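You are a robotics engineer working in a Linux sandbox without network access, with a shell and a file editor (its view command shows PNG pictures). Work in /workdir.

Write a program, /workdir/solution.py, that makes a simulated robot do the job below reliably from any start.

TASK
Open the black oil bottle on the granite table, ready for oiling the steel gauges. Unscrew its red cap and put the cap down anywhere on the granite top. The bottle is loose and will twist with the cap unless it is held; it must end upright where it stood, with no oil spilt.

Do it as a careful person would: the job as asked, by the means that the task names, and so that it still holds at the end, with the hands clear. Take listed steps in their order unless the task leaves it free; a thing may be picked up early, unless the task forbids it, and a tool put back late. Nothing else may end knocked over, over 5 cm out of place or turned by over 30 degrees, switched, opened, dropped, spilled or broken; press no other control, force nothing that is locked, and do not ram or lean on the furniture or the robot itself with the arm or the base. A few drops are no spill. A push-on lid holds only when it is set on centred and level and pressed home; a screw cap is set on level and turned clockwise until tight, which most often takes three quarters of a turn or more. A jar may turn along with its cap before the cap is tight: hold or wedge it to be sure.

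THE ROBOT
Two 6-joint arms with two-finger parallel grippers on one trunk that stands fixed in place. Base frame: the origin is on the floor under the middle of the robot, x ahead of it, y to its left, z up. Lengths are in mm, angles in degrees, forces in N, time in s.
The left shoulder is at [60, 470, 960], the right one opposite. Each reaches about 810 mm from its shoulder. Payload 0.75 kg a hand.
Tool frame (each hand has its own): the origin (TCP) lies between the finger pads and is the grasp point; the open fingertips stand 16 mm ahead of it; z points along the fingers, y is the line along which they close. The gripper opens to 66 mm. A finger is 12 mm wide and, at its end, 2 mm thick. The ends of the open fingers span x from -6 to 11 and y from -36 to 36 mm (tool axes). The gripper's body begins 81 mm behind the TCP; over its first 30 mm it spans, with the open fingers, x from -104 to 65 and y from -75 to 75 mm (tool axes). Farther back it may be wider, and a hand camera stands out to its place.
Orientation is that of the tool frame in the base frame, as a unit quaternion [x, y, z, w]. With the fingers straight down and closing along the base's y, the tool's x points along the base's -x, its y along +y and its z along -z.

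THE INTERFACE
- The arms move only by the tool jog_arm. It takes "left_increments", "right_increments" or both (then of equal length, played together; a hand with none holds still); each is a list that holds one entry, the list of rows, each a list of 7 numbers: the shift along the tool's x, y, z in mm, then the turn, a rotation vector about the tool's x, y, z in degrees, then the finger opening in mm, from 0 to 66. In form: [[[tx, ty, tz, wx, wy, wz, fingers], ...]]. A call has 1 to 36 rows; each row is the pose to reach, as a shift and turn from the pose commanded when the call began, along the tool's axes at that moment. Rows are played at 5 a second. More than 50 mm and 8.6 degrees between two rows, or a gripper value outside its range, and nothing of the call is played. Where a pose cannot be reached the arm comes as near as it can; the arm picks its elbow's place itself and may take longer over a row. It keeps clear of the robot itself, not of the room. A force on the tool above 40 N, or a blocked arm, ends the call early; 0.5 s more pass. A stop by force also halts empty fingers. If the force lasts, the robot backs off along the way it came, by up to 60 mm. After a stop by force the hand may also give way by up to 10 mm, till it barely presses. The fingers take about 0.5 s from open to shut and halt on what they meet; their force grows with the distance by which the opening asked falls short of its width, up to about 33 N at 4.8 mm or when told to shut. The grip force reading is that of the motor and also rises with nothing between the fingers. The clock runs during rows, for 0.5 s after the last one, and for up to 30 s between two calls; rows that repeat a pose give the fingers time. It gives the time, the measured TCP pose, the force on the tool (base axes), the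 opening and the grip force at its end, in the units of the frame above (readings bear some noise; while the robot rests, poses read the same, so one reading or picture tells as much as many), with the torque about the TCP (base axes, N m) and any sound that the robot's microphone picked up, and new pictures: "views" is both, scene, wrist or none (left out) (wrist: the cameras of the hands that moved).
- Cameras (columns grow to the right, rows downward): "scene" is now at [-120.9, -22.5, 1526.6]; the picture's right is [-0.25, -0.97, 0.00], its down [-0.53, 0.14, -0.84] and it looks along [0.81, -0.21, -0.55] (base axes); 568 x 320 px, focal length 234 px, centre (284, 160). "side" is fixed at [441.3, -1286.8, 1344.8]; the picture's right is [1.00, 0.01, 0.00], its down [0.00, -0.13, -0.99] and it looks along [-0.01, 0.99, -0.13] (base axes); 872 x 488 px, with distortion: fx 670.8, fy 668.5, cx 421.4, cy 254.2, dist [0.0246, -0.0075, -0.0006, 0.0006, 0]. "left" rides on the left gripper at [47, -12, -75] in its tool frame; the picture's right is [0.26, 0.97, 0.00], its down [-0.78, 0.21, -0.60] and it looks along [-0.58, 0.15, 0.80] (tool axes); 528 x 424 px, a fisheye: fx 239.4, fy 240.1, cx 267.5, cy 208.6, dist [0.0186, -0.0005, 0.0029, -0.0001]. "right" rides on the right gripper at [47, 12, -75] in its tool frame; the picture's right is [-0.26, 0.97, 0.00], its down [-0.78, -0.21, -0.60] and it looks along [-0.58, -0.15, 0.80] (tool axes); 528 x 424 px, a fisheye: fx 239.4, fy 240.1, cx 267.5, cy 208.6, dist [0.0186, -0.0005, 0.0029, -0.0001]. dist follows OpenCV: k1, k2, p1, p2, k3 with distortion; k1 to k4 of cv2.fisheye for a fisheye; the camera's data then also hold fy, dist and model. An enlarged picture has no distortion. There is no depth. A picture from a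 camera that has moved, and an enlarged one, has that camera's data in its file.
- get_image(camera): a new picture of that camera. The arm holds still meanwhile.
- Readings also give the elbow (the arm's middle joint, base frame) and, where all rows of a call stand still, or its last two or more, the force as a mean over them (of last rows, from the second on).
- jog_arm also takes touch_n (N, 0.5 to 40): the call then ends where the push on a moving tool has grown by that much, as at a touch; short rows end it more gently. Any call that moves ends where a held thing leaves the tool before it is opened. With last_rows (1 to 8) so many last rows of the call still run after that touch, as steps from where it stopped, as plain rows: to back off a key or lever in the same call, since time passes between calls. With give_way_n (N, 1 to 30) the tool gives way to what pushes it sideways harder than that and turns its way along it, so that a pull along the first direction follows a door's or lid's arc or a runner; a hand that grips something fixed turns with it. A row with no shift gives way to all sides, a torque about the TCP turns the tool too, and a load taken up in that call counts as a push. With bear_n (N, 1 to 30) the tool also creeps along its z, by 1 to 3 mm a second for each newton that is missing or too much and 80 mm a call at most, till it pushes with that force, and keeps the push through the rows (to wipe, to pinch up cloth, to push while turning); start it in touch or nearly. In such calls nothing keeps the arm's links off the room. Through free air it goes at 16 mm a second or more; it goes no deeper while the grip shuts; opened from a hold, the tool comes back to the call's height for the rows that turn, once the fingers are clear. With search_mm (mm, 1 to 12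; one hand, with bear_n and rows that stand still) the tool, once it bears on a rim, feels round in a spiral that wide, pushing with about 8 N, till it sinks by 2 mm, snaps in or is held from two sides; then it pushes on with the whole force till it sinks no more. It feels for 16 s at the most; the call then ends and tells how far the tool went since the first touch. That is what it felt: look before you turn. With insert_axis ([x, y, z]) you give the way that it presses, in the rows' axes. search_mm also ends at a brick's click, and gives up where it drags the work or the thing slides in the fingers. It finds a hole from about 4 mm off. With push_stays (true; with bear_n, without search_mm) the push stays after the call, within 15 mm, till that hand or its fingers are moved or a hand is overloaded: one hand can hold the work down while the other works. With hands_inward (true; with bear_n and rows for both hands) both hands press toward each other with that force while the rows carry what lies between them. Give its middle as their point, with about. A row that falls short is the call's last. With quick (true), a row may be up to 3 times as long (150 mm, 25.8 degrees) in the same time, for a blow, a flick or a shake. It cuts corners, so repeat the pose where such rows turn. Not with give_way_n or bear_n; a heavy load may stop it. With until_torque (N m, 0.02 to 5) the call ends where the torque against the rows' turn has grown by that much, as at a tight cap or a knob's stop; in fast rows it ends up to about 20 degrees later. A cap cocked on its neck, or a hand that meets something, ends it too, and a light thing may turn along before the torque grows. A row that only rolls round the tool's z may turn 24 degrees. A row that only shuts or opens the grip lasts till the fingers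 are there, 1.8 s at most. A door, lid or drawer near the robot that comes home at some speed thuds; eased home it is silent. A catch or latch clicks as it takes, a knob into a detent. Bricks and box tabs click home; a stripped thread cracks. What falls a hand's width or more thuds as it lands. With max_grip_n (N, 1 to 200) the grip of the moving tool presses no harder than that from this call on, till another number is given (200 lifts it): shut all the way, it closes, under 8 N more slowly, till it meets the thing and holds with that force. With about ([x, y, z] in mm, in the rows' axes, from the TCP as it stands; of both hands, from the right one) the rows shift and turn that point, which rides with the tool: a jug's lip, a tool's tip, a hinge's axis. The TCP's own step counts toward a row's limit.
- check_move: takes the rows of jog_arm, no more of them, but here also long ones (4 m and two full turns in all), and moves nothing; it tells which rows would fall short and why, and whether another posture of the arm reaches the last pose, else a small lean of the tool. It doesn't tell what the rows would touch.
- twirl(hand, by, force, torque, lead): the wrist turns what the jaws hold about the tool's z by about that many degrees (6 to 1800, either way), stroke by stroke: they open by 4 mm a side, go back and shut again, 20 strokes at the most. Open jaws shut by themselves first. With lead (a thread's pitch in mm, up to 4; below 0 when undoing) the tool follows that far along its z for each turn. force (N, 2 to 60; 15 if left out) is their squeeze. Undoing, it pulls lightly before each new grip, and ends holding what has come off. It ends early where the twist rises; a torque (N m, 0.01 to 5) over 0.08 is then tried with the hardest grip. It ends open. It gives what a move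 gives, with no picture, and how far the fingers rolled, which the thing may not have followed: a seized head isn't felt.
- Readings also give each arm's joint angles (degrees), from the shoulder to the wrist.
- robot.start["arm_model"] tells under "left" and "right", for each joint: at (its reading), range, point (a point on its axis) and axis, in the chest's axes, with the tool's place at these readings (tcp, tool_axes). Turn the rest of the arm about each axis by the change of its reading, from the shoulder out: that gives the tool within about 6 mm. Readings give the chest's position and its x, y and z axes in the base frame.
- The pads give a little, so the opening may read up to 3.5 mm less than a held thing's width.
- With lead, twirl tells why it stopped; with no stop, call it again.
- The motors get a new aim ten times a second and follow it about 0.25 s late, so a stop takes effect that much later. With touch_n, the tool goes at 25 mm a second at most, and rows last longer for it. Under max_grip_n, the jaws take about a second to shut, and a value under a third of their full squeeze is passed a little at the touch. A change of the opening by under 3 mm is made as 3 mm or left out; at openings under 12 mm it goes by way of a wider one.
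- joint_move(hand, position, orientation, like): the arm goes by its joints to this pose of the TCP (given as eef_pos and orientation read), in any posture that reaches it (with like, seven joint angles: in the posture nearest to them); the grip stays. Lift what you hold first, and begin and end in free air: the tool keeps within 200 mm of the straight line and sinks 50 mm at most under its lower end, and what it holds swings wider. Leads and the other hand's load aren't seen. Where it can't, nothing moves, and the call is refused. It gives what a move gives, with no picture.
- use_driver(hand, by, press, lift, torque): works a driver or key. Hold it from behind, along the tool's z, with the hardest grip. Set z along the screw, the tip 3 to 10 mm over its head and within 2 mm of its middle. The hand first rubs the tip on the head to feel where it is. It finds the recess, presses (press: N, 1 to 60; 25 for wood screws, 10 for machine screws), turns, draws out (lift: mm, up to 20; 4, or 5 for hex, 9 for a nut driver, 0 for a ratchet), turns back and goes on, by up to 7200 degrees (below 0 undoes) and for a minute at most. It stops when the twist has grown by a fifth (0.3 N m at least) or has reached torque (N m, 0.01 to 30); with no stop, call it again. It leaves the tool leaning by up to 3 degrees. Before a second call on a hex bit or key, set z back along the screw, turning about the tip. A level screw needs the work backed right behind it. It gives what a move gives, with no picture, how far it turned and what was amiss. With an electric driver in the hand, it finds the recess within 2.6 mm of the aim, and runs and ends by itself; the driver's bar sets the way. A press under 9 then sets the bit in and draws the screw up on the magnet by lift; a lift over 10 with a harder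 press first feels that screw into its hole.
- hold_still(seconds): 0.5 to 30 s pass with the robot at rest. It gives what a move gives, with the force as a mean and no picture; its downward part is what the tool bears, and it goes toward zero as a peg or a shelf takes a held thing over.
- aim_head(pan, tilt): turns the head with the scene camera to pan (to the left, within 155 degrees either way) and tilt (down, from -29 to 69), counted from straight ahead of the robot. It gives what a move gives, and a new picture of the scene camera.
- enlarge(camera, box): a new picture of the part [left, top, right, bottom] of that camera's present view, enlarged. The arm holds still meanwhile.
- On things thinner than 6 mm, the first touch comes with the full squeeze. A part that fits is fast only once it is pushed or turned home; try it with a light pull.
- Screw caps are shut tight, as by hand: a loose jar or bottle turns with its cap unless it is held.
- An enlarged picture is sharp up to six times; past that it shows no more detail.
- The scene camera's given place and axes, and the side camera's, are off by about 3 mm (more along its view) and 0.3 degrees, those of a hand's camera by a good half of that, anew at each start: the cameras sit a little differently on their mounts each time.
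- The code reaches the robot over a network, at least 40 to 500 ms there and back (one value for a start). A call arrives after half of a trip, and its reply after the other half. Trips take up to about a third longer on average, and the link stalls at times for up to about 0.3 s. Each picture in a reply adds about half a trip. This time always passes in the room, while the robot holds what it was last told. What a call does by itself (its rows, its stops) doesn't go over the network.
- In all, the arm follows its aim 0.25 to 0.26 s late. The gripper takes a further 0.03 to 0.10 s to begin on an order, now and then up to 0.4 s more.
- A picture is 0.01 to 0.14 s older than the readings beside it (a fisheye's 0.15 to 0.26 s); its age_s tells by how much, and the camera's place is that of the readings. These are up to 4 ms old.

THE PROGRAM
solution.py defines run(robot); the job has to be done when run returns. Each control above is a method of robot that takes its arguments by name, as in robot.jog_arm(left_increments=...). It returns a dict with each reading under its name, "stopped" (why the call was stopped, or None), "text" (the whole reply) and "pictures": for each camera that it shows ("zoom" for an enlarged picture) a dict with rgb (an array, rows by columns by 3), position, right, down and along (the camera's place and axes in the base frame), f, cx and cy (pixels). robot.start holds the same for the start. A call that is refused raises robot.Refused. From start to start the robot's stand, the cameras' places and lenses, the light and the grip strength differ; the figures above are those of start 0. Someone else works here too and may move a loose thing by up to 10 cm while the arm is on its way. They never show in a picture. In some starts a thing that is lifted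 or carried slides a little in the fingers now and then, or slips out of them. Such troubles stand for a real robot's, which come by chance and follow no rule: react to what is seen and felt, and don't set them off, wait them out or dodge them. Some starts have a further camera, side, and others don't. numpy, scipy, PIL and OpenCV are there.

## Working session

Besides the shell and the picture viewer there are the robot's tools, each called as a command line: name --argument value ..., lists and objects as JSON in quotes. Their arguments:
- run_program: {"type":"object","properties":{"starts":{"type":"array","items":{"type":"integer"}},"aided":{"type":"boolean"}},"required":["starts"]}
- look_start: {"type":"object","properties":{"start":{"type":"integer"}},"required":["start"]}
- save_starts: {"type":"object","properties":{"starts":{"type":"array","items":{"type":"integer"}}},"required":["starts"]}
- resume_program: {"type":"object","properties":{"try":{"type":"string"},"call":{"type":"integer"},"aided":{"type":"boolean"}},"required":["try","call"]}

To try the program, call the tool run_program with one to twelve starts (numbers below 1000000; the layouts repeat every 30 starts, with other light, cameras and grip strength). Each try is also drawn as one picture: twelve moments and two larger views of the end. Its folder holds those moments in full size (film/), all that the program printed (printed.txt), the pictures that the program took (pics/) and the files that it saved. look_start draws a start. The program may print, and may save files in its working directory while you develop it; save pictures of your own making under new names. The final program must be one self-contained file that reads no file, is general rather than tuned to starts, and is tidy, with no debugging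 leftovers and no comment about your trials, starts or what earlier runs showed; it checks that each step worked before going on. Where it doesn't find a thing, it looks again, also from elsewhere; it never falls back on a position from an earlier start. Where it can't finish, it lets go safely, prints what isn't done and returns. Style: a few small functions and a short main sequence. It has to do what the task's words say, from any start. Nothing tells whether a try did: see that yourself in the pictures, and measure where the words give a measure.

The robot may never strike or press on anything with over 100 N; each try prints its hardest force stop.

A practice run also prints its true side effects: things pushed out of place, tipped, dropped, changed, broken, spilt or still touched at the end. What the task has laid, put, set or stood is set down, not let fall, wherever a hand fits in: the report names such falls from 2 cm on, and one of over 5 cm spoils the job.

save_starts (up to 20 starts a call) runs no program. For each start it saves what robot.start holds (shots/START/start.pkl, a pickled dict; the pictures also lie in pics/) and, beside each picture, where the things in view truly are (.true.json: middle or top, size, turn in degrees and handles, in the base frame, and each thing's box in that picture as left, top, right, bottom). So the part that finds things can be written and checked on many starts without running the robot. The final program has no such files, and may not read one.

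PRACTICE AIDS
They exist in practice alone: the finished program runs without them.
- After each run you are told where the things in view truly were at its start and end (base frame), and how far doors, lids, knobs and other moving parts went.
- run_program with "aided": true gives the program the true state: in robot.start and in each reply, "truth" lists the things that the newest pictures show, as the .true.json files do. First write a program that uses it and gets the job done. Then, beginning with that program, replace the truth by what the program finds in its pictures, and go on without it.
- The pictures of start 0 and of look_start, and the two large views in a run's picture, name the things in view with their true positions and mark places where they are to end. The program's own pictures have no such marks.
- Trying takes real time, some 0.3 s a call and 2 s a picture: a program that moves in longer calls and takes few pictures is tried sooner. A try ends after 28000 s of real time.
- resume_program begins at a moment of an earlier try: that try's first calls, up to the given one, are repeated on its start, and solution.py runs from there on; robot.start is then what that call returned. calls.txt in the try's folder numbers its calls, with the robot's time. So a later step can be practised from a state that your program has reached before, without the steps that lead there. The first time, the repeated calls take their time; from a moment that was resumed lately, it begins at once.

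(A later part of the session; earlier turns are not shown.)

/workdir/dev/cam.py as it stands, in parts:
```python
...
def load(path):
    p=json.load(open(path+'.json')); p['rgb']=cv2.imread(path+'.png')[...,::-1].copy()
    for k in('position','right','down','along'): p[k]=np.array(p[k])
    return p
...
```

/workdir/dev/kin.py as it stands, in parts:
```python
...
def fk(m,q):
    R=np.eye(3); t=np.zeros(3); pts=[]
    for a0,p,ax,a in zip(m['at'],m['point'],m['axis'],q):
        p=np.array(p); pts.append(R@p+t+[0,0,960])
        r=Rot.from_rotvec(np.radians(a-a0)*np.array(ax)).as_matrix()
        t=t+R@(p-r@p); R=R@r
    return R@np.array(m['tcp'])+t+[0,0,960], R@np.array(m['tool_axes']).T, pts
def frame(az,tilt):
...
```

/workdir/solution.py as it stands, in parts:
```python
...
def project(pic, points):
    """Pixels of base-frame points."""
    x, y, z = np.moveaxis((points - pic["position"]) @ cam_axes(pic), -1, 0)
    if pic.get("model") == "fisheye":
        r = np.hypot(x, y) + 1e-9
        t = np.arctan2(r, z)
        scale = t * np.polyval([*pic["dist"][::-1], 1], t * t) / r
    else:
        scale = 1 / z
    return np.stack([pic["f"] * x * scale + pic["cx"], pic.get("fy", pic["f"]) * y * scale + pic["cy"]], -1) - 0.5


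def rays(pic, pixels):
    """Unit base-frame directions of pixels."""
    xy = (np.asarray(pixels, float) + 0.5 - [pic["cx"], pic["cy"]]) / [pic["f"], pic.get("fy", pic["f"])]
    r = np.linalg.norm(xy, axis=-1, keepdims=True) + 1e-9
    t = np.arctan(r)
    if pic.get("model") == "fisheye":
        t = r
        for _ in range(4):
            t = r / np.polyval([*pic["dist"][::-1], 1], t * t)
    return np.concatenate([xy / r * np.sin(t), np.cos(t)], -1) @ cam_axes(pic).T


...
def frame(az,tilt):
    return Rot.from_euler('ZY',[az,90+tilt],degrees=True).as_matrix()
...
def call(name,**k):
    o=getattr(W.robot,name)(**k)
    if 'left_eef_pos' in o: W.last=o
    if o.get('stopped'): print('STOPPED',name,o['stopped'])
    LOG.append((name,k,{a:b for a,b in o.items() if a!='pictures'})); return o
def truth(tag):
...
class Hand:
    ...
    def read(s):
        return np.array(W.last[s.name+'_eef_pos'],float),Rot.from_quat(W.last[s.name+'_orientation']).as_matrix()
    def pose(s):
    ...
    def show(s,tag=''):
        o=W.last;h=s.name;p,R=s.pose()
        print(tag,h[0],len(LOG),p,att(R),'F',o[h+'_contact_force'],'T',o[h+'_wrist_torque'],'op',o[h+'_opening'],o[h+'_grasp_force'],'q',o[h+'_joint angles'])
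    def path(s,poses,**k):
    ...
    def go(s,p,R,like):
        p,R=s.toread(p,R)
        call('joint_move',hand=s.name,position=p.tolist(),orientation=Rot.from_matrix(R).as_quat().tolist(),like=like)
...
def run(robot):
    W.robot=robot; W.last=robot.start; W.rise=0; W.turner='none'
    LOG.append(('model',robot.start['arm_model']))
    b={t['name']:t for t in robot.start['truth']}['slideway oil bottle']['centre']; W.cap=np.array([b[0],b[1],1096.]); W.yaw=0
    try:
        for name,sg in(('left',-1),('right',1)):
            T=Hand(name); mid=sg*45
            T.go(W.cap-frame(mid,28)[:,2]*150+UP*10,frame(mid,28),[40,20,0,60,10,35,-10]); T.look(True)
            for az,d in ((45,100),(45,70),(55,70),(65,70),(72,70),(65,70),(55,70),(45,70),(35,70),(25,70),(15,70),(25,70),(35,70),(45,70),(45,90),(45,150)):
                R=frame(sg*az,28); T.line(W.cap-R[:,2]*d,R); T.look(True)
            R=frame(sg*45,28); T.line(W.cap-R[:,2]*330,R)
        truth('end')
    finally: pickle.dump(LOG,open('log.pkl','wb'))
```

View /workdir/pics/v.png

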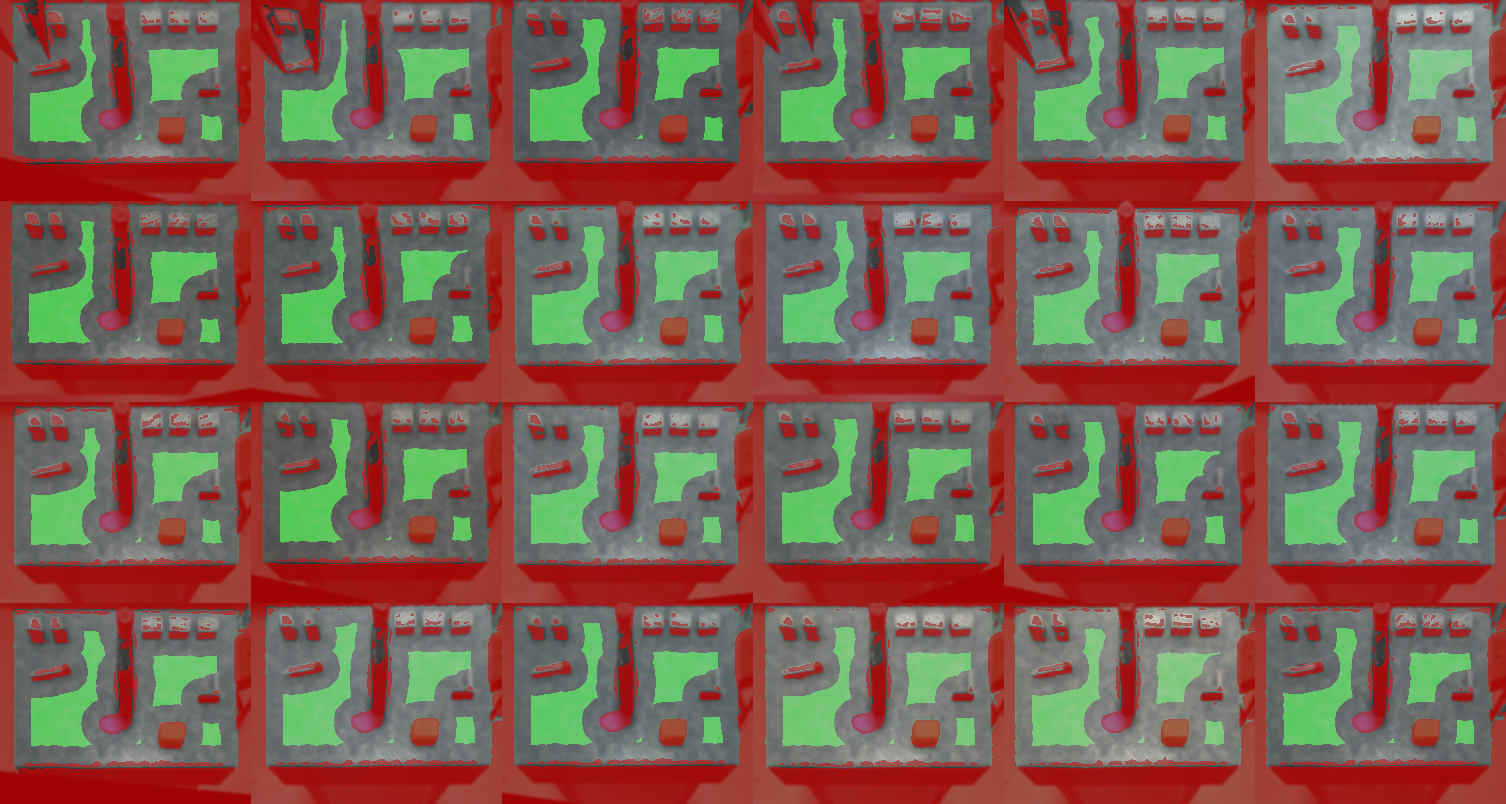

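```bash
cd /workdir/dev; python3 -c "
import pickle
L=pickle.load(open('../runs/005_start0/log.pkl','rb'))
for n in('get_image','aim_head'):
    print(n,[list(e[2].keys()) for e in L if e[0]==n][0])
"
cat > core.py <<'EOF'
"""Open the oil bottle and put its cap down on the granite top.

The cap is too far off for a hand pointing down, so one hand pinches the bottle's flat faces while
the other takes the cap from the side and swings round it, stroke by stroke. The head camera finds
the bottle; each hand aims by fitting the bottle's outline in its own camera.
Lengths are in mm, angles in degrees; a pose is (position, axes) in the base frame.
"""
from collections import namedtuple

import cv2
import numpy as np
from scipy.ndimage import gaussian_filter1d, map_coordinates
from scipy.optimize import least_squares
from scipy.spatial.transform import Rotation

UP = np.array([0.0, 0.0, 1.0])

# The bottle and its cap, as sections (height, half length, half width, squareness).
CAP_RADIUS, CAP_HALF_HEIGHT, CAP_ABOVE_FOOT = 19.5, 11.0, 216.0
BODY_SECTIONS = [(0, 45, 20, 3.7), (0.05, 51, 24.5, 3.7), (2, 57, 27.7, 3.8), (8, 58.7, 28.4, 4.3),
                 (140, 58.7, 28.4, 4.3), (150, 58, 28.2, 4), (160, 54.3, 26.8, 3.8), (170, 45, 24.8, 3.3),
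                 (180, 34, 23, 2.9), (190, 23.4, 20.8, 2.2), (197, 18.2, 18, 2), (204, 16.7, 16.7, 2)]
CAP_SECTIONS = [(-10.55, 16, 16, 2), (-10.5, 18.8, 18.8, 2), (-9.5, 19.5, 19.5, 2),
                (10.2, 19.5, 19.5, 2), (11.7, 18.3, 18.3, 2), (11.75, 16, 16, 2)]

OPEN, SHUT = 66.0, 0.0
WRIST_REACH = 590.0                         # shoulder to wrist, with some bend left in the elbow
HOLD_POINT = np.array([-14.0, 0.0, -118.0])  # holding fingertips, from the shut cap in the bottle's axes
HOLD_TILT, TURN_TILT, PLACE_TILT = 5.0, 28.0, 42.0  # fingers below the level
HANDS_APART = 22.0                          # least difference of the two hands' headings
LONGEST_STROKE, SHORTEST_STROKE = 48.0, 34.0
PULL = 9.0                                  # upward lead in each stroke; only a free cap follows it
FREE_RISE = 7.0                             # more than the thread can raise the cap

# at: the middle of the shut cap; axes: x along the flat faces, z up the neck; rise: how far the cap is up.
Bottle = namedtuple("Bottle", "at axes rise")
Plan = namedtuple("Plan", "holder turner slant slide")


class Unfinished(Exception):
    """A step did not work."""


# ---------------------------------------------------------------- geometry

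def unit(v):
    return v / np.linalg.norm(v, axis=-1, keepdims=True)


def turned(rotvec):
    return Rotation.from_rotvec(rotvec, degrees=True).as_matrix()


def rotvec(axes):
    return Rotation.from_matrix(axes).as_rotvec(degrees=True)


def heading(vector):
    return np.degrees(np.arctan2(vector[1], vector[0]))


def wrapped(angle):
    return (angle + 180) % 360 - 180


def hand_axes(towards, tilt):
    """Tool axes with the fingers on this heading, tilted below the level and closing level."""
    return Rotation.from_euler("ZY", [towards, 90 + tilt], degrees=True).as_matrix()


def cap_of(bottle):
    return bottle.at + bottle.axes[:, 2] * bottle.rise


def loft(sections, base=0.0):
    """Grids of surface points and outward normals through superelliptic sections."""
    sections = np.array(sections, float)
    heights = np.union1d(sections[:, 0], np.arange(sections[0, 0] + 2.5, sections[-1, 0], 3))
    a, b, power = (np.interp(heights, sections[:, 0], sections[:, i])[:, None] for i in (1, 2, 3))
    angle = np.linspace(0, 2 * np.pi, 73)
    c, s = np.cos(angle), np.sin(angle)
    k = (np.abs(c) ** power + np.abs(s) ** power) ** (-1 / power)
    points = np.stack([a * k * c, b * k * s, base + heights[:, None] + 0 * k], -1)
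    return points, unit(np.cross(np.gradient(points, axis=1), np.gradient(points, axis=0)))


BODY, CAP = loft(BODY_SECTIONS, -CAP_ABOVE_FOOT), loft(CAP_SECTIONS)


# ---------------------------------------------------------------- pictures

def camera_axes(pic):
    return np.column_stack([pic["right"], pic["down"], pic["along"]])


def project(pic, points):
    """Pixels of base-frame points."""
    x, y, z = np.moveaxis((points - pic["position"]) @ camera_axes(pic), -1, 0)
    if pic.get("model") == "fisheye":
        r = np.hypot(x, y) + 1e-9
        t = np.arctan2(r, z)
        scale = t * np.polyval([*pic["dist"][::-1], 1], t * t) / r
    else:
        scale = 1 / z
    return np.stack([pic["f"] * x * scale + pic["cx"], pic.get("fy", pic["f"]) * y * scale + pic["cy"]], -1) - 0.5


def sight_lines(pic, pixels):
    """Unit base-frame directions of pixels."""
    xy = (pixels + 0.5 - [pic["cx"], pic["cy"]]) / [pic["f"], pic.get("fy", pic["f"])]
    r = np.linalg.norm(xy, axis=-1, keepdims=True) + 1e-9
    t = np.arctan(r)
    if pic.get("model") == "fisheye":
        for _ in range(4):
            t = r / np.polyval([*pic["dist"][::-1], 1], t * t)
    return np.concatenate([xy / r * np.sin(t), np.cos(t)], -1) @ camera_axes(pic).T


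def redness(pic):
    r, g, b = np.moveaxis(cv2.GaussianBlur(pic["rgb"].astype("f4"), (0, 0), 0.7), -1, 0)
    excess = np.clip(r - np.maximum(g, b) - 1.5 * np.abs(g - b), 0, None)
    return excess / np.maximum(cv2.dilate(excess, np.ones((7, 7))), 0.25 * r + 10)


def darkness(pic):
    grey = pic["rgb"].astype("f4").mean(-1)
    return -cv2.GaussianBlur(grey, (0, 0), 0.7) / (0.6 * cv2.GaussianBlur(grey, (0, 0), 6) + 15)


def red_patches(pic):
    """For each compact red patch, where it would be if it were the cap."""
    mask = cv2.morphologyEx((redness(pic) > 0.5).astype("u1"), cv2.MORPH_CLOSE, np.ones((3, 3)))
    found = []
    for contour in cv2.findContours(mask, cv2.RETR_EXTERNAL, cv2.CHAIN_APPROX_NONE)[0]:
        if len(contour) >= 14 and cv2.contourArea(contour) > 0.5 * cv2.contourArea(cv2.convexHull(contour)):
            edge = sight_lines(pic, contour[:, 0])
            middle = unit(edge.mean(0))
            width = np.ptp(edge @ unit(np.cross(middle, UP))) + 1 / pic["f"]
            found.append(pic["position"] + middle * 2 * CAP_RADIUS / width)
    return found


def silhouette(pic, shape, at, axes):
    mask = np.zeros(pic["rgb"].shape[:2], "u1")
    rings = np.round(project(pic, shape[0][:, ::2] @ axes.T + at) * 8).astype("i4")
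    for i in range(len(rings) - 1):
        cv2.fillConvexPoly(mask, cv2.convexHull(np.vstack(rings[i:i + 2])), 1, shift=3)
    return mask


def outline(pic, shape, at, axes, hidden):
    """Points of a shape (in its own axes) on its visible outline, their pixels and outward directions."""
    both = np.concatenate(shape, -1)
    facing = np.sum(shape[1] * unit(shape[0] - (pic["position"] - at) @ axes), -1)
    grazed = []
    for a, b in ((np.s_[:-1], np.s_[1:]), (np.s_[:, :-1], np.s_[:, 1:])):
        flips = facing[a] * facing[b] < 0
        share = (facing[a][flips] / (facing[a][flips] - facing[b][flips]))[:, None]
        grazed.append(both[a][flips] * (1 - share) + both[b][flips] * share)
    points, normals = np.hsplit(np.vstack(grazed), 2)
    pixels = project(pic, points @ axes.T + at)
    out = unit(project(pic, (points + 0.1 * normals) @ axes.T + at) - pixels)
    seen = map_coordinates(hidden, (pixels + 2.5 * out).T[::-1], order=0, cval=1) == 0
    return points[seen], pixels[seen], out[seen]


def nearest_edges(image, pixels, out, span):
    """For each pixel, the best outward fall of the image within span pixels, and its strength (0 to 1)."""
    steps = np.arange(-span - 3, span + 3.1, 0.25)
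    samples = pixels[:, None] + steps[:, None] * out[:, None]
    profile = map_coordinates(image, [samples[..., 1], samples[..., 0]], order=1, mode="nearest")
    fall = np.clip(-gaussian_filter1d(profile, 3, order=1) * 35, 0, None)
    best = np.argmax(np.sqrt(fall) * np.exp(-0.5 * (steps / span) ** 2), 1)
    return pixels + steps[best, None] * out, np.minimum(fall[np.arange(len(best)), best], 1)


def fit_bottle(pic, guess, slack):
    """Fit the bottle to the picture's edges, from a guess whose three rotations and rise may be off by slack.

    Returns the bottle and the shares of the body's and of the cap's outline that lie on edges.
    """
    dark, red = darkness(pic), redness(pic)
    slack, change = np.r_[30, 30, 30, slack], np.zeros(7)

    def changed(x):
        return Bottle(guess.at + x[:3], turned(x[3:6]) @ guess.axes, guess.rise + x[6])

    def misfit(x):
        at, axes, rise = changed(x)
        return np.sum((project(pic, (points + np.outer(on_cap, UP) * rise) @ axes.T + at) - edges) * out, -1)

    for span in (14, 10, 7, 5, 3, 2, 2):
        now = changed(change)
        body, cap = silhouette(pic, BODY, now.at, now.axes), silhouette(pic, CAP, cap_of(now), now.axes)
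        from_below = pic["position"][2] < now.at[2] - 60
        parts = []
        for shape, at, image, hidden in ((BODY, now.at, dark, body | cap),
                                         (CAP, cap_of(now), red, cap | body * from_below)):
            points, pixels, out = outline(pic, shape, at, now.axes, hidden)
            parts.append((points, out, *nearest_edges(image, pixels, out, span), np.full(len(out), shape is CAP)))
        points, out, edges, strength, on_cap = (np.concatenate(part) for part in zip(*parts))
        for _ in range(3):
            weight = 0.5 * strength / np.hypot(1, misfit(change) / (0.35 * span))
            change = least_squares(lambda x: np.r_[misfit(x) * weight, x / slack], change, method="lm").x
    good = strength * (np.abs(misfit(change)) < 1.2)
    return changed(change), *(good[part].sum() / max(part.sum(), 20) for part in (~on_cap, on_cap))


def best_fit(pic, guesses, slack):
    return max((fit_bottle(pic, guess, slack) for guess in guesses), key=lambda fit: 2 * fit[1] + fit[2])


def close_up(robot, pic, point, radius):
    """The head camera's enlarged picture round a point."""
    middle, half = project(pic, point), radius * pic["f"] / np.linalg.norm(point - pic["position"])
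    size = pic["rgb"].shape[1::-1]
    box = np.r_[np.clip(middle - half, 0, np.subtract(size, 20)), np.clip(middle + half, 20, size)]
    return robot.enlarge(camera="scene", box=[int(v) for v in box])["pictures"]["zoom"]


def find_bottle(robot):
    """Look round with the head for a red cap on a black bottle within the arms' range."""
    for pan, tilt in ((0, 35), (20, 42), (-20, 42), (0, 25), (0, 55)):
        pic = robot.aim_head(pan=pan, tilt=tilt)["pictures"]["scene"]
        for patch in red_patches(pic):
            if not 500 < np.linalg.norm(patch - pic["position"]) < 1400:
                continue
            zoom = close_up(robot, pic, patch - 100 * UP, 160)
            at = min(red_patches(zoom), key=lambda p: np.linalg.norm(p - patch), default=patch)
            guesses = [Bottle(at, turned(yaw * UP), 0) for yaw in (0, 15, -15, 35, -35, 60, -60, 90)]
            bottle, body, cap = best_fit(zoom, guesses, [0.1, 0.1, 10, 0.01])
            if body > 0.55 and cap > 0.6:
                return Bottle(bottle.at, turned(heading(bottle.axes[:, 0]) * UP), 0)
    raise Unfinished("the bottle was not found")


def still_there(robot, bottle):
    """Whether the head camera sees the cap where it was."""
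    pic = robot.get_image(camera="scene")["pictures"]["scene"]
    return any(np.linalg.norm(project(pic, p) - project(pic, bottle.at)) < 2.5 for p in red_patches(pic))


def bare_granite(pic, foot):
    """A grid of points at the table's height, and each one's distance from anything but bare granite."""
    x, y = np.meshgrid(np.arange(-400, 401, 4.0), np.arange(-500, 501, 4.0), indexing="ij")
    grid = foot + np.stack([x, y, 0 * x], -1)
    pixels = project(pic, grid).astype("f4")
    top = cv2.GaussianBlur(cv2.remap(pic["rgb"].astype("f4"), pixels, None, cv2.INTER_LINEAR) + 5, (0, 0), 1.2)
    grey, near = top.mean(-1), np.hypot(x, y) < 180
    tint = top / grey[..., None]
    plain = np.abs(tint - np.median(tint[near], 0)).max(-1) < 0.1
    plain &= np.abs(np.log(grey / cv2.GaussianBlur(grey, (0, 0), 6))) < 0.2
    labels = cv2.connectedComponents(plain.astype("u1"), connectivity=4)[1]
    table = labels == np.bincount(labels[near & plain], minlength=1).argmax()
    return grid, 4 * cv2.distanceTransform(np.pad(table & plain, 1).astype("u1"), cv2.DIST_L2, 5)[1:-1, 1:-1]


# ---------------------------------------------------------------- arms

class Arm:
    """One arm, steered by its joints.

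    Each joint truly stands a steady offset from its reading, which the hand camera measures, and
    trails its aim by a lag that depends on the way it turns, which the readings show.
    """

    def __init__(self, robot, name):
        self.robot, self.name, self.reply = robot, name, robot.start
        model = robot.start["arm_model"][name]
        chest, chest_axes = np.array(robot.start["chest position"]), np.array(robot.start["chest axes"])
        self.moving = [i for i, (low, high) in enumerate(model["range"]) if high > low]
        self.model_angles = np.array(model["at"])[self.moving]
        self.points = chest + np.array(model["point"])[self.moving] @ chest_axes
        self.joint_axes = unit(np.array(model["axis"])[self.moving] @ chest_axes)
        self.tool = chest + model["tcp"] @ chest_axes, turned(rotvec((model["tool_axes"] @ chest_axes).T))
        self.shoulder = self.points[1]
        self.hand_length = np.linalg.norm(self.tool[0] - self.points[4])
        self.side = np.sign(self.shoulder[1])
        pic, (at, axes) = robot.start["pictures"][name], self.read_pose()
        self.camera = (pic["position"] - at) @ axes, axes.T @ camera_axes(pic)
        self.opening, self.aim = OPEN, self.angles()
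        self.offset, self.sightings = np.zeros(6), []
        self.lag = np.array([[-0.2, -2.0, -0.9, -0.4, -0.4, -0.2], [0.2, -0.3, 0.1, 0.4, 0.3, 0.2]])
        self.rising = np.ones(6, int)

    def read(self, what):
        return self.reply[f"{self.name}_{what}"]

    def read_pose(self):
        return np.array(self.read("eef_pos")), Rotation.from_quat(self.read("orientation")).as_matrix()

    def angles(self):
        return np.array(self.read("joint angles"))[self.moving]

    def forward(self, angles):
        """The tool's pose at these joint angles."""
        at, axes = self.tool
        turns = turned((angles - self.model_angles)[:, None] * self.joint_axes)
        for point, turn in zip(self.points[::-1], turns[::-1]):
            at, axes = point + turn @ (at - point), turn @ axes
        return at, axes

    def inverse(self, pose, near):
        """The readings, near these, at which the tool truly has this pose."""
        def miss(angles):
            at, axes = self.forward(angles + self.offset)
            return np.r_[at - pose[0], 3 * rotvec(axes @ pose[1].T), 0.05 * (angles - near)]
        solved = least_squares(miss, near, method="lm")
        if np.linalg.norm(solved.fun[:6]) > 5:
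            raise Unfinished(f"the {self.name} arm cannot reach {pose[0].round()}")
        return solved.x

    def pose(self):
        return self.forward(self.angles() + self.offset)

    def reaches(self, at, axes):
        return np.linalg.norm(at - axes[..., 2] * self.hand_length - self.shoulder, axis=-1) < WRIST_REACH

    def play(self, aims):
        """Send joint aims as rows of the tool; a stop is an error."""
        for first in range(0, len(aims), 35):
            chunk, (at, axes) = aims[first:first + 35], self.forward(self.aim)
            rows = [[*map(float, np.r_[(p - at) @ axes, rotvec(axes.T @ a)]), self.opening]
                    for p, a in map(self.forward, chunk + chunk[-1:])]
            self.reply, self.aim = self.robot.jog_arm(**{f"{self.name}_increments": [rows]}), chunk[-1]
            if self.reply["stopped"]:
                self.aim = self.angles() + self.lag.mean(0)
                raise Unfinished(f"the {self.name} arm was stopped: {self.reply['stopped']}")

    def follow(self, poses, free=True):
        """Go through these poses, leading each joint by its lag. In free air the lags are refined."""
        angles, aims = self.angles(), [self.aim]
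        for pose in poses:
            goal = self.inverse(pose, angles)
            self.rising = np.where(np.abs(goal - angles) > 0.08, goal > angles, self.rising)
            angles, aim = goal, goal + np.choose(self.rising, self.lag)
            (p, a), (q, b) = self.forward(aims[-1]), self.forward(aim)
            rows = 1 + int(max(np.linalg.norm(q - p) / 40, np.linalg.norm(rotvec(a.T @ b)) / 7))
            aims.extend(np.linspace(aims[-1], aim, rows + 1)[1:])
        self.play(aims[1:])
        if free:
            self.lag[self.rising, range(6)] += 0.7 * np.clip(angles - self.angles(), -1, 1)

    def move(self, at, axes, step=10.0, free=True):
        """Go to a pose along a straight line, step mm a row."""
        start, start_axes = self.pose()
        turn = rotvec(axes @ start_axes.T)
        rows = 1 + int(max(np.linalg.norm(at - start) / step, np.linalg.norm(turn) / 4))
        self.follow([(start + (at - start) * u, turned(turn * u) @ start_axes)
                     for u in np.linspace(0, 1, rows + 1)[1:]], free)

    def settle(self, at, axes, step=10.0):
        """Move, and make up for what the soft joints fall short."""
        for _ in range(4):
            self.move(at, axes, step)
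            if np.linalg.norm(self.pose()[0] - at) < 1.8:
                break

    def swing(self, pivot, by, shift, free):
        """Turn the hand about the upright line through pivot, shifting it evenly on the way."""
        at, axes = self.pose()
        shares = np.linspace(0, 1, 2 + int(abs(by) / 3.5))[1:]
        self.follow([(pivot + turned(by * u * UP) @ (at - pivot) + shift * u, turned(by * u * UP) @ axes)
                     for u in shares], free)

    def grip(self, opening):
        """Open or shut the fingers; returns how wide they end."""
        self.opening = opening
        self.play([self.aim])
        return self.read("opening")

    def relax(self):
        """Stop pushing on whatever the hand touches."""
        self.play(list(np.linspace(self.aim, self.angles() + self.lag.mean(0), 4)[1:]))

    def park(self):
        self.move(self.shoulder + [240, 0, 200], hand_axes(0, 90), step=30)

    def picture(self):
        """The hand camera's picture, placed where the hand truly is."""
        pic = self.robot.get_image(camera=self.name)["pictures"][self.name]
        at, axes = self.pose()
        return dict(pic, position=at + axes @ self.camera[0],
                    **dict(zip(("right", "down", "along"), (axes @ self.camera[1]).T)))

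    def look(self, expected, rises=(0,), cap_in_view=True):
        """The bottle as the hand camera sees it, or None. The cap may be higher up by any of rises."""
        pic, cap = self.picture(), cap_of(expected)
        distance = np.linalg.norm(cap - pic["position"])
        patch = min(red_patches(pic), key=lambda p: np.linalg.norm(p - cap), default=cap)
        shifts = [0 * UP]
        if cap_in_view:
            shifts.append(pic["position"] + unit(patch - pic["position"]) * distance - cap)
        rolls = (0,) if self.sightings else (0, -6, 6)
        guesses = [Bottle(expected.at + shift - rise * UP, turned(roll * unit(cap - pic["position"])) @ expected.axes,
                          expected.rise + rise) for shift in shifts for rise in rises for roll in rolls]
        slack = [2, 2, 2] if self.sightings else [4, 4, 4]
        seen, body, cap = best_fit(pic, guesses, slack + [2 if len(rises) > 1 else 0.3])
        return seen if body > 0.45 and (cap > 0.5 or not cap_in_view) else None

    def calibrate(self, bottle):
        """Look at the bottle, whose place is known, and refine the joint offsets. Returns it as seen."""
        seen = self.look(bottle)
        if seen is None:
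            return None
        at, axes = self.pose()
        self.sightings.append((self.angles(), (seen.at - at) @ axes, axes.T @ seen.axes, bottle))

        def miss(offset):
            misses = [offset / 4]
            for angles, point, turn, known in self.sightings:
                at, axes = self.forward(angles + offset)
                misses += [(at + axes @ point - known.at) / 2, rotvec(axes @ turn @ known.axes.T) / [1, 1, 2.5]]
            return np.concatenate(misses)
        self.offset = least_squares(miss, self.offset, method="lm").x
        at, axes = self.pose()
        return Bottle(at + axes @ self.sightings[-1][1], axes @ self.sightings[-1][2], seen.rise)


# ---------------------------------------------------------------- planning

def hold_pose(bottle, slant, back=0.0):
    """The holding hand's pose, its fingertips back mm short of their place on the flat faces."""
    axes = bottle.axes @ hand_axes(slant, HOLD_TILT)
    return bottle.at + bottle.axes @ (HOLD_POINT - [back, 0, 0]) - 16 * axes[:, 2], axes


def stroke_range(turner, bottle, slant):
    """First and last heading of the turning hand: in reach, clear of the holding hand, anticlockwise."""
    straight = heading(bottle.at - turner.shoulder)
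    holding = heading(bottle.axes[:, 0]) + slant
    usable = [h for h in straight + np.arange(-40, 41, 2.0)
              if turner.side * wrapped(holding - h) >= HANDS_APART and turner.reaches(bottle.at, hand_axes(h, TURN_TILT))]
    usable = sorted(usable, key=lambda h: abs(h - straight))[:1 + int(LONGEST_STROKE / 2)]
    return min(usable, default=0), max(usable, default=0)


def make_plan(arms, bottle):
    """Which hand holds, how slanted to the faces, and how far the bottle must slide to be in both hands' reach."""
    slides = sorted((np.array([x, y, 0.0]) for x in range(-200, 41, 20) for y in range(-200, 201, 20)),
                    key=np.linalg.norm)
    for slide in slides:
        moved = bottle._replace(at=bottle.at + slide)
        for lean in (0, 4, 8, 12):
            for turner, holder in (arms, arms[::-1]):
                slant = turner.side * lean
                if all(holder.reaches(*hold_pose(b, slant)) for b in (bottle, moved)):
                    if np.ptp(stroke_range(turner, moved, slant)) >= SHORTEST_STROKE:
                        return Plan(holder, turner, slant, slide)
    raise Unfinished("the bottle is out of reach")


def find_spot(robot, turner, bottle):
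    """The nearest roomy patch of bare granite on the turning hand's side of the bottle."""
    pic = robot.get_image(camera="scene")["pictures"]["scene"]
    grid, room = bare_granite(pic, bottle.at - CAP_ABOVE_FOOT * UP)
    outward = unit((grid - turner.shoulder) * [1, 1, 0])
    under_hand = np.indices(room.shape) - np.moveaxis(outward[..., :2], -1, 0) * 100 / 4
    room = np.minimum(room, map_coordinates(room, under_hand, order=0) + 40)
    fingers = outward * np.cos(np.radians(PLACE_TILT)) - UP * np.sin(np.radians(PLACE_TILT))
    usable = turner.reaches(grid + 150 * UP + 10 * outward, fingers[..., None].repeat(3, -1))
    usable &= turner.side * (grid - bottle.at) @ bottle.axes[:, 1] > 160
    merit = np.where(usable, np.minimum(room, 110) - 0.15 * np.linalg.norm(grid - bottle.at, axis=-1), -np.inf)
    best = np.unravel_index(merit.argmax(), merit.shape)
    if not usable[best] or room[best] < 40:
        raise Unfinished("there is no free spot for the cap")
    return grid[best]


# ---------------------------------------------------------------- steps

def close_in(robot, plan, bottle):
    """Bring the open holding fingers round the bottle; False if it is not where it was seen."""
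    holder = plan.holder
    at, axes = hold_pose(bottle, plan.slant, back=140)
    holder.move(at + 25 * UP, axes, step=30)
    for back in (120, 90, 65):
        seen = holder.calibrate(bottle) if still_there(robot, bottle) else None
        if seen is None:
            return False
        holder.settle(*hold_pose(bottle._replace(at=seen.at), plan.slant, back))
    for back in (58, 30, 0):
        for _ in range(3):
            before, seen = seen, holder.look(seen, cap_in_view=False)
            if seen is None or np.linalg.norm(seen.at - before.at) > 12:
                return False
            tips = seen.at + seen.axes @ HOLD_POINT
            aimed = bottle._replace(at=tips - bottle.axes @ HOLD_POINT)
            at, axes = holder.pose()
            if abs((at + 16 * axes[:, 2] - tips) @ bottle.axes[:, 1]) < 2 or back == 0:
                break
            holder.settle(*hold_pose(aimed, plan.slant, (tips - at - 16 * axes[:, 2]) @ bottle.axes[:, 0]))
        holder.settle(*hold_pose(aimed, plan.slant, back), step=6)
    return True


def back_off(holder, along):
    """Open the holding hand, draw it straight off the bottle and park it."""
    holder.relax()
    holder.grip(OPEN)
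    at, axes = holder.pose()
    holder.move(at - 70 * along, axes, step=6)
    holder.move(at - 130 * along + 25 * UP, axes, step=20)
    holder.park()


def hold_bottle(robot, arms):
    """Find the bottle and pinch its flat faces, starting afresh whenever it has been moved."""
    for _ in range(5):
        bottle = find_bottle(robot)
        plan = make_plan(arms, bottle)
        plan.holder.sightings.clear()
        if close_in(robot, plan, bottle) and 50 < plan.holder.grip(SHUT) < 61:
            return plan, bottle
        back_off(plan.holder, bottle.axes[:, 0])
    raise Unfinished("the bottle could not be held")


def slide_bottle(holder, at, axes):
    """Slide the held bottle slowly over the table till the hand has this pose."""
    for _ in range(2):
        if np.linalg.norm((holder.pose()[0] - at)[:2]) > 8:
            holder.move(at, axes, step=4, free=False)
    holder.relax()
    if not 50 < holder.read("opening") < 61:
        raise Unfinished("the bottle slipped out of the fingers")


def look_again(arm, expected, rises=(0,)):
    for _ in range(3):
        seen = arm.look(expected, rises)
        if seen is not None:
            return seen
    raise Unfinished(f"the {arm.name} hand lost sight of the bottle")


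def approach_cap(turner, bottle, first, last):
    """Bring the turning hand before the cap, measuring its joint offsets at both ends of the stroke."""
    turner.sightings.clear()
    seen = None
    for towards, back in (((first + last) / 2, 150), (last, 110), (last, 70), (first, 70), (first, 40)):
        axes = hand_axes(towards, TURN_TILT)
        turner.move(bottle.at - back * axes[:, 2], axes, step=15 if seen else 30)
        seen = turner.calibrate(bottle) or seen
        if seen is None and back < 150:
            raise Unfinished("the turning hand does not see the cap")
    return seen


def take_cap(turner, seen, towards):
    """Centre the open fingers on the cap and shut them."""
    for _ in range(5):
        turner.settle(cap_of(seen) + UP, hand_axes(towards, TURN_TILT), step=6)
        seen = look_again(turner, seen)
        if np.linalg.norm(turner.pose()[0] - cap_of(seen) - UP) < 2.5:
            break
    if not 32 < turner.grip(SHUT) < 43:
        raise Unfinished("the fingers missed the cap")
    return seen


def raise_cap(turner, seen, by, height):
    """Turn the held cap by an angle while drawing it up; returns the bottle as then seen."""
    at, axes = turner.pose()
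    held = (cap_of(seen) - at) @ axes
    turner.swing(cap_of(seen), by, height * UP, free=False)
    at, axes = turner.pose()
    expected = seen._replace(at=seen.at + at + axes @ held - cap_of(seen))
    return look_again(turner, expected, rises=np.linspace(0, height, 3))


def unscrew(turner, bottle, slant):
    """Turn the cap stroke by stroke, pulling lightly, till it comes off in the fingers."""
    first, last = stroke_range(turner, bottle, slant)
    seen = approach_cap(turner, bottle, first, last)
    for _ in range(30):
        seen = take_cap(turner, seen, first)
        seen = raise_cap(turner, seen, last - first, PULL)
        for _ in range(6):
            if seen.rise < FREE_RISE:
                break
            seen = raise_cap(turner, seen, 0, 12)
            if seen.rise > 30:
                return seen
        turner.relax()
        turner.grip(OPEN)
        turner.swing(cap_of(seen), first - last, cap_of(seen) + UP - turner.pose()[0], free=True)
    raise Unfinished("the cap did not come off")


def put_cap_down(turner, seen, spot):
    """Carry the cap off the bottle, lower it till the table stops the hand, and let go."""
    at, axes = turner.pose()
    held = (cap_of(seen) - at) @ axes
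    turner.move(at + 70 * unit((spot - at) * [1, 1, 0]), axes, step=12)
    axes = hand_axes(heading(spot - turner.shoulder), PLACE_TILT)
    landed = np.r_[spot[:2], seen.at[2] - CAP_ABOVE_FOOT + CAP_HALF_HEIGHT + 4] - axes @ held
    turner.move(landed + 40 * UP, axes, step=15)
    turner.settle(landed + 20 * UP, axes, step=6)
    for height in range(8, -45, -6):
        turner.move(landed + height * UP, axes, step=3, free=False)
        if turner.pose()[0][2] - landed[2] - height > 8:
            break
    else:
        raise Unfinished("the cap did not meet the table")
    turner.relax()
    turner.grip(OPEN)
    at, axes = turner.pose()
    turner.move(at + 40 * UP - 20 * axes[:, 2], axes, step=6)
    turner.move(at + 200 * UP - 60 * axes[:, 2], axes, step=25)
    turner.park()


def run(robot):
    arms = [Arm(robot, "left"), Arm(robot, "right")]
    try:
        for arm in arms:
            arm.park()
        plan, bottle = hold_bottle(robot, arms)
        holder, turner = plan.holder, plan.turner
        at, axes = holder.pose()
        slide_bottle(holder, at + plan.slide, axes)
        moved = bottle._replace(at=bottle.at + holder.pose()[0] - at)
        spot = find_spot(robot, turner, moved)
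        seen = unscrew(turner, moved, plan.slant)
        put_cap_down(turner, seen, spot)
        slide_bottle(holder, at, axes)
        back_off(holder, bottle.axes[:, 0])
    except (Unfinished, robot.Refused) as problem:
        print("Not done:", problem)
EOF
cat > dbg.py <<'EOF'


# ======== development logging
import functools, traceback
np.set_printoptions(precision=1, suppress=True, linewidth=220)
_out = open("dbg.txt", "w"); _n = [0]; _R = [None]
def log(*a): print(f"[{_n[0]}]", *a, file=_out, flush=True)
def _att(R): return np.degrees([np.arctan2(-R[0,1],R[1,1]),-np.arcsin(R[2,2]),np.arcsin(R[2,1])])
def _b(b): return None if b is None else f"at {b.at} rot {rotvec(b.axes)} rise {b.rise:.1f}"
class _Robot:
    def __init__(s, r): s._r = r; s.start = r.start; s.Refused = r.Refused; s._t = None
    def __getattr__(s, name):
        def f(**k):
            o = getattr(s._r, name)(**k); _n[0] += 1
            if o.get("stopped"): log("STOP", name, o["stopped"])
            for key in o:
                if key not in ("stopped","text","pictures","truth","time_s") and not key.startswith(("left_","right_","chest","head pan")): log("  NOTE", key, o[key])
            if o.get("truth"):
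                t = [(t["name"][:3], t["centre"], t.get("yaw"), t.get("tilt")) for t in o["truth"] if t["name"] in ("slideway oil bottle", "lid")]
                if t != s._t: log("  TRUTH", t)
                s._t = t
            return o
        return f
def _wrap(owner, name, after):
    f = owner[name] if isinstance(owner, dict) else getattr(owner, name)
    def g(*a, **k):
        r = f(*a, **k); after(r, *a, **k); return r
    if isinstance(owner, dict): owner[name] = g
    else: setattr(owner, name, g)
def _state(s): p, R = s.pose(); return f"{s.name[0]} {p} {_att(R)} F {s.read('contact_force')} op {s.read('opening')}"
_wrap(Arm, "follow", lambda r, s, poses, free=True: log("   go" if free else "   push", _state(s), "err", s.pose()[0] - poses[-1][0], len(poses)))
_wrap(Arm, "grip", lambda r, s, o: log("  grip", _state(s), s.read("grasp_force"), "t", s.reply["time_s"]))
_wrap(Arm, "calibrate", lambda r, s, *a: log("  cal", s.name, s.offset, _b(r)))
_G = globals()
_wrap(_G, "best_fit", lambda r, *a: log("   fit", _b(r[0]), "%.2f %.2f" % r[1:]))
_wrap(_G, "find_bottle", lambda r, *a: log("FOUND", _b(r)))
_wrap(_G, "still_there", lambda r, *a: r or log("MOVED"))
_wrap(_G, "make_plan", lambda r, *a: log("PLAN hold", r.holder.name, r.slant, r.slide))
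_wrap(_G, "find_spot", lambda r, *a: log("SPOT", r))
_wrap(_G, "approach_cap", lambda r, t, b, f, l: log("RANGE %.0f %.0f" % (f, l)))
_wrap(_G, "raise_cap", lambda r, t, s, by, h: log("RAISE", round(by), _b(r)))
_run = run
def run(robot):
    try: _run(_Robot(robot))
    except Exception: log(traceback.format_exc()); raise
EOF
cat core.py dbg.py > ../solution.py; cd ..; python3 -c "
import pickle,os
os.chdir('/tmp'); exec(open('/workdir/dev/core.py').read())
class R: start=pickle.load(open('/workdir/shots/0/start.pkl','rb'))
arms=[Arm(R,'left'),Arm(R,'right')]; print(arms[0].camera, arms[0].pose(), arms[0].hand_length)
import time
for xy in [(530,50),(580,50),(580,0),(680,0),(580,150),(650,120),(580,-100),(650,-70),(430,50),(530,150),(680,50)]:
    t=time.time(); b=Bottle(np.array([*xy,1096.]),np.eye(3),0); p=make_plan(arms,b); print(xy,p.holder.name,p.slant,p.slide,np.round(stroke_range(p.turner,b._replace(at=b.at+p.slide),p.slant)),round(time.time()-t,1))
"
```

```text
get_image ['stopped', 'text', 'taken', 'truth']
aim_head ['stopped', 'text', 'time_s', 'left_eef_pos', 'left_orientation', 'left_contact_force', 'left_wrist_torque', 'left_opening', 'left_grasp_force', 'left_joint angles', 'left_elbow', 'right_eef_pos', 'right_orientation', 'right_contact_force', 'right_wrist_torque', 'right_opening', 'right_grasp_force', 'right_joint angles', 'right_elbow', 'chest position', 'chest axes', 'head pan, tilt', 'truth']
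(array([ 47.60262675, -12.59474651, -75.61337373]), array([[ 0.25662928, -0.77631781, -0.57581314],
       [ 0.96645857,  0.20446437,  0.15527372],
       [-0.00294211, -0.59629338,  0.80277107]])) (array([ 298.23773582,  192.49456389, 1210.38130464]), array([[-9.99988091e-01, -2.37265260e-05, -4.88020705e-03],
       [-6.71830114e-05,  9.99960350e-01,  8.90466854e-03],
       [ 4.87980227e-03,  8.90489036e-03, -9.99948444e-01]])) 199.71084096763482
(530, 50) right 0.0 [0. 0. 0.] [-72. -24.] 0.0
(580, 50) right 4.0 [0. 0. 0.] [-67. -19.] 0.0
(580, 0) right 0.0 [0. 0. 0.] [-64. -22.] 0.0
(680, 0) left -12.0 [-60. -40.   0.] [20. 56.] 0.0
(580, 150) left -0.0 [ -40. -100.    0.] [29. 65.] 0.2
(650, 120) left -0.0 [-100.  -80.    0.] [28. 64.] 0.2
(580, -100) right 0.0 [-60.  40.   0.] [-71. -27.] 0.1
(650, -70) right 0.0 [-80.  60.   0.] [-65. -23.] 0.1
(430, 50) right 0.0 [0. 0. 0.] [-73. -25.] 0.0
(530, 150) left -0.0 [-40. -60.   0.] [34. 70.] 0.1
(680, 50) left -0.0 [-100.  -40.    0.] [25. 61.] 0.1
```

run_program --starts '[0,1,2]' --aided true

```text
start 0: the program ran to its end; ended at 182 s after 109 calls; force stops 0; side effects: none; picture: runs/007_start0/film.png
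truly, at the start (base frame, mm): slideway oil bottle middle [530.0, 50.0, 991.0], turned 0.0 degrees; lid middle [530.0, 50.0, 1095.0], turned 0.0 degrees; try square middle [600.0, -280.0, 884.0], turned -90.0 degrees; sponge middle [400.0, -130.0, 896.0]
truly, at the end (base frame, mm): slideway oil bottle middle [528.0, 54.0, 991.0], turned 1.0 degrees; lid middle [527.0, 259.0, 891.0], turned -64.0 degrees; try square middle [600.0, -280.0, 884.0], turned -90.0 degrees; sponge middle [400.0, -130.0, 896.0]

start 1: the program ran to its end; ended at 209 s after 119 calls; force stops 0; side effects: none; picture: runs/007_start1/film.png
truly, at the start (base frame, mm): slideway oil bottle middle [580.0, 50.0, 991.0], turned 0.0 degrees; lid middle [580.0, 50.0, 1095.0], turned 0.0 degrees
truly, at the end (base frame, mm): slideway oil bottle middle [581.0, 53.0, 991.0], turned 2.0 degrees; lid middle [578.0, 242.0, 891.0], turned -82.0 degrees

start 2: the program ran to its end; ended at 183 s after 129 calls; force stops 0; side effects: way oil is still touched; way oil/cap is still touched; picture: runs/007_start2/film.png
truly, at the start (base frame, mm): slideway oil bottle middle [580.0, 0.0, 991.0], turned 0.0 degrees; sponge middle [450.0, -180.0, 896.0]; try square middle [650.0, -330.0, 884.0], turned -90.0 degrees
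truly, at the end (base frame, mm): slideway oil bottle middle [580.0, 2.0, 991.0], turned 0.0 degrees; lid middle [570.0, -14.0, 1120.0], turned -70.0 degrees; sponge middle [450.0, -180.0, 896.0]; drive shaft middle [700.0, 300.0, 891.0], turned -80.0 degrees; setup block middle [870.0, -102.0, 892.0], turned -87.0 degrees; try square middle [650.0, -330.0, 884.0], turned -90.0 degrees; setup block middle [870.0, -209.0, 892.0], turned -92.0 degrees; vee block middle [850.0, 258.0, 900.0], turned -91.0 degrees
Not done: the left hand lost sight of the bottle
```

```bash
cd /workdir/runs; grep -v "NOTE taken" 007_start2/dbg.txt | cut -c1-170 | tail -32; echo; grep -E "RAISE|cal|RANGE" 007_start2/dbg.txt | cut -c1-150 | head -17; ls 007_start2/pics | tail -8
```

```text
[116]   TRUTH [('sli', [580.0, 2.0, 992.0], 0.0, 0), ('lid', [580.0, 0.0, 1103.0], -65.0, 1)]
[116]    push l [ 579.6   -0.1 1106.7] [-22.6  28.5   0.6] F [-18.2, 24.6, -9.0] op 36.2 err [ 0.9  0.8 -5.7] 13
[117]    fit at [ 580.2    1.6 1095.4] rot [ 0.4 -1.9 -0. ] rise 10.4 0.81 0.89
[117] RAISE 42 at [ 580.2    1.6 1095.4] rot [ 0.4 -1.9 -0. ] rise 10.4
[118]   NOTE left joints allow a turn about the tool's z of [200.0, -140.0]
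[118]   TRUTH [('sli', [580.0, 1.0, 992.0], 0.0, 0), ('lid', [580.0, -1.0, 1110.0], -65.0, 2)]
[118]    push l [ 579.9   -0.2 1114.6] [-23.2  29.    0.9] F [-19.3, 24.4, -11.3] op 36.2 err [ 0.3 -0.1 -4. ] 1
[119]    fit at [ 581.4    1.1 1096. ] rot [ 0.8 -1.2 -0.1] rise 18.0 0.83 0.86
[119] RAISE 0 at [ 581.4    1.1 1096. ] rot [ 0.8 -1.2 -0.1] rise 18.0
[120]   NOTE left joints allow a turn about the tool's z of [200.0, -150.0]
[120]   TRUTH [('sli', [580.0, 2.0, 992.0], 0.0, 0), ('lid', [578.0, -4.0, 1119.0], -66.0, 2)]
[120]    push l [ 577.6   -3.4 1123.4] [-24.2  29.5   1. ] F [-17.4, 22.2, -9.0] op 36.2 err [-2.3 -3.2 -3.2] 1
[121]    fit at [ 580.4   -0.8 1095.5] rot [ 2.1 -2.5  0.1] rise 27.7 0.72 0.82
[121] RAISE 0 at [ 580.4   -0.8 1095.5] rot [ 2.1 -2.5  0.1] rise 27.7
[122]   NOTE left joints allow a turn about the tool's z of [190.0, -150.0]
[122]   TRUTH [('sli', [580.0, 2.0, 992.0], 0.0, 0), ('lid', [574.0, -6.0, 1127.0], -67.0, 2)]
[122]    push l [ 575.8   -6.8 1131.8] [-25.2  30.    1.2] F [-7.5, 10.5, -1.1] op 36.2 err [-1.8 -3.4 -3.7] 1
[123]    fit at [ 579.5   -4.7 1106.5] rot [ 3.3 -2.4  0.2] rise 25.2 0.51 0.89
[123] RAISE 0 at [ 579.5   -4.7 1106.5] rot [ 3.3 -2.4  0.2] rise 25.2
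[124]   NOTE left joints allow a turn about the tool's z of [190.0, -150.0]
[124]   TRUTH [('sli', [580.0, 2.0, 992.0], 0.0, 0), ('lid', [572.0, -9.0, 1126.0], -69.0, 3)]
[124]    push l [ 573.3   -9.8 1131.8] [-26.6  30.3   1.3] F [-4.4, 7.0, -3.9] op 36.2 err [ -2.5  -3.  -12. ] 1
[125]   TRUTH [('sli', [580.0, 2.0, 992.0], 0.0, 0), ('lid', [571.0, -9.0, 1126.0], -69.0, 3)]
[125]    fit at [ 577.5   -7.2 1108.5] rot [ 5.  -2.8  2. ] rise 23.3 0.46 0.67
[125] RAISE 0 at [ 577.5   -7.2 1108.5] rot [ 5.  -2.8  2. ] rise 23.3
[126]   NOTE left joints allow a turn about the tool's z of [190.0, -150.0]
[126]   TRUTH [('sli', [580.0, 2.0, 992.0], 0.0, 0), ('lid', [570.0, -14.0, 1119.0], -70.0, 4)]
[126]    push l [ 571.3  -14.7 1124.7] [-27.7  30.9   1.8] F [4.9, -7.0, 1.1] op 36.2 err [ -2.   -4.8 -19. ] 1
[127]    fit at [ 573.1  -12.1 1095.1] rot [ 4.1 -0.3  3.3] rise 29.0 0.24 0.92
[128]   TRUTH [('sli', [580.0, 2.0, 991.0], 0.0, 0), ('lid', [570.0, -14.0, 1120.0], -70.0, 4)]
[128]    fit at [ 581.4   -8.5 1086.4] rot [ 8.8 -3.   1.3] rise 38.3 0.43 0.65
[129]    fit at [ 573.8   -7.4 1105.3] rot [ 6.1 -6.2  2.3] rise 21.3 0.44 0.59

[7]   cal right [-2.6 -0.5  0.8  2.   0.6  2.8] at [ 580.8    2.4 1098.5] rot [-0.1  0.1 -1. ] rise -0.0
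[13]   cal right [-2.8 -1.3  1.   2.7 -0.1  1.9] at [ 579.3    2.3 1097.3] rot [-0.  -0.6  0.6] rise -0.1
[19]   cal right [-2.7 -1.3  0.7  3.1 -0.   1.5] at [ 580.3    1.9 1097.9] rot [-0.1 -0.3  1.1] rise -0.0
[31]   cal left [-0.4 -0.1 -0.5  0.5  1.9  2.8] at [ 580.9    2.1 1098.9] rot [-0.3 -0.2 -2.7] rise 0.1
[33]   cal left [-0.4  0.  -0.6  0.6  1.8  2.6] at [ 580.7    3.2 1098.4] rot [-0.7 -1.1 -2. ] rise 0.1
[35]   cal left [-0.3  0.  -0.7  0.6  2.   2.5] at [ 581.7    2.7 1098. ] rot [-0.7 -1.  -1.6] rise 0.1
[37]   cal left [-0.5 -0.3 -0.1  0.7  1.3  2.5] at [ 580.3    0.3 1098. ] rot [-0.9 -0.6 -0.6] rise 0.2
[39]   cal left [-0.5 -0.4  0.1  0.7  1.2  2.6] at [ 580.5    0.6 1098.5] rot [-0.4 -0.3 -1. ] rise 0.2
[39] RANGE -64 -22
[56] RAISE 42 at [ 582.6    1.5 1097.1] rot [-0.  -0.7 -1.6] rise 1.9
[67] RAISE 42 at [ 582.     1.7 1093.6] rot [ 0.  -0.2  0.3] rise 5.5
[75] RAISE 42 at [ 581.2    3.1 1095.7] rot [-0.6 -1.3 -0.3] rise 4.4
[88] RAISE 42 at [ 581.     0.8 1096. ] rot [-0.4 -1.8  0.7] rise 4.8
[101] RAISE 42 at [ 580.3    2.7 1094.1] rot [-0.6 -1.3  1. ] rise 6.8
[109] RAISE 42 at [ 580.9    2.5 1095.1] rot [-0.3 -1.7  0.6] rise 6.1
[117] RAISE 42 at [ 580.2    1.6 1095.4] rot [ 0.4 -1.9 -0. ] rise 10.4
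[119] RAISE 0 at [ 581.4    1.1 1096. ] rot [ 0.8 -1.2 -0.1] rise 18.0
150_left.json
150_left.png
153_left.json
153_left.png
154_left.json
154_left.png
155_left.json
155_left.png
```

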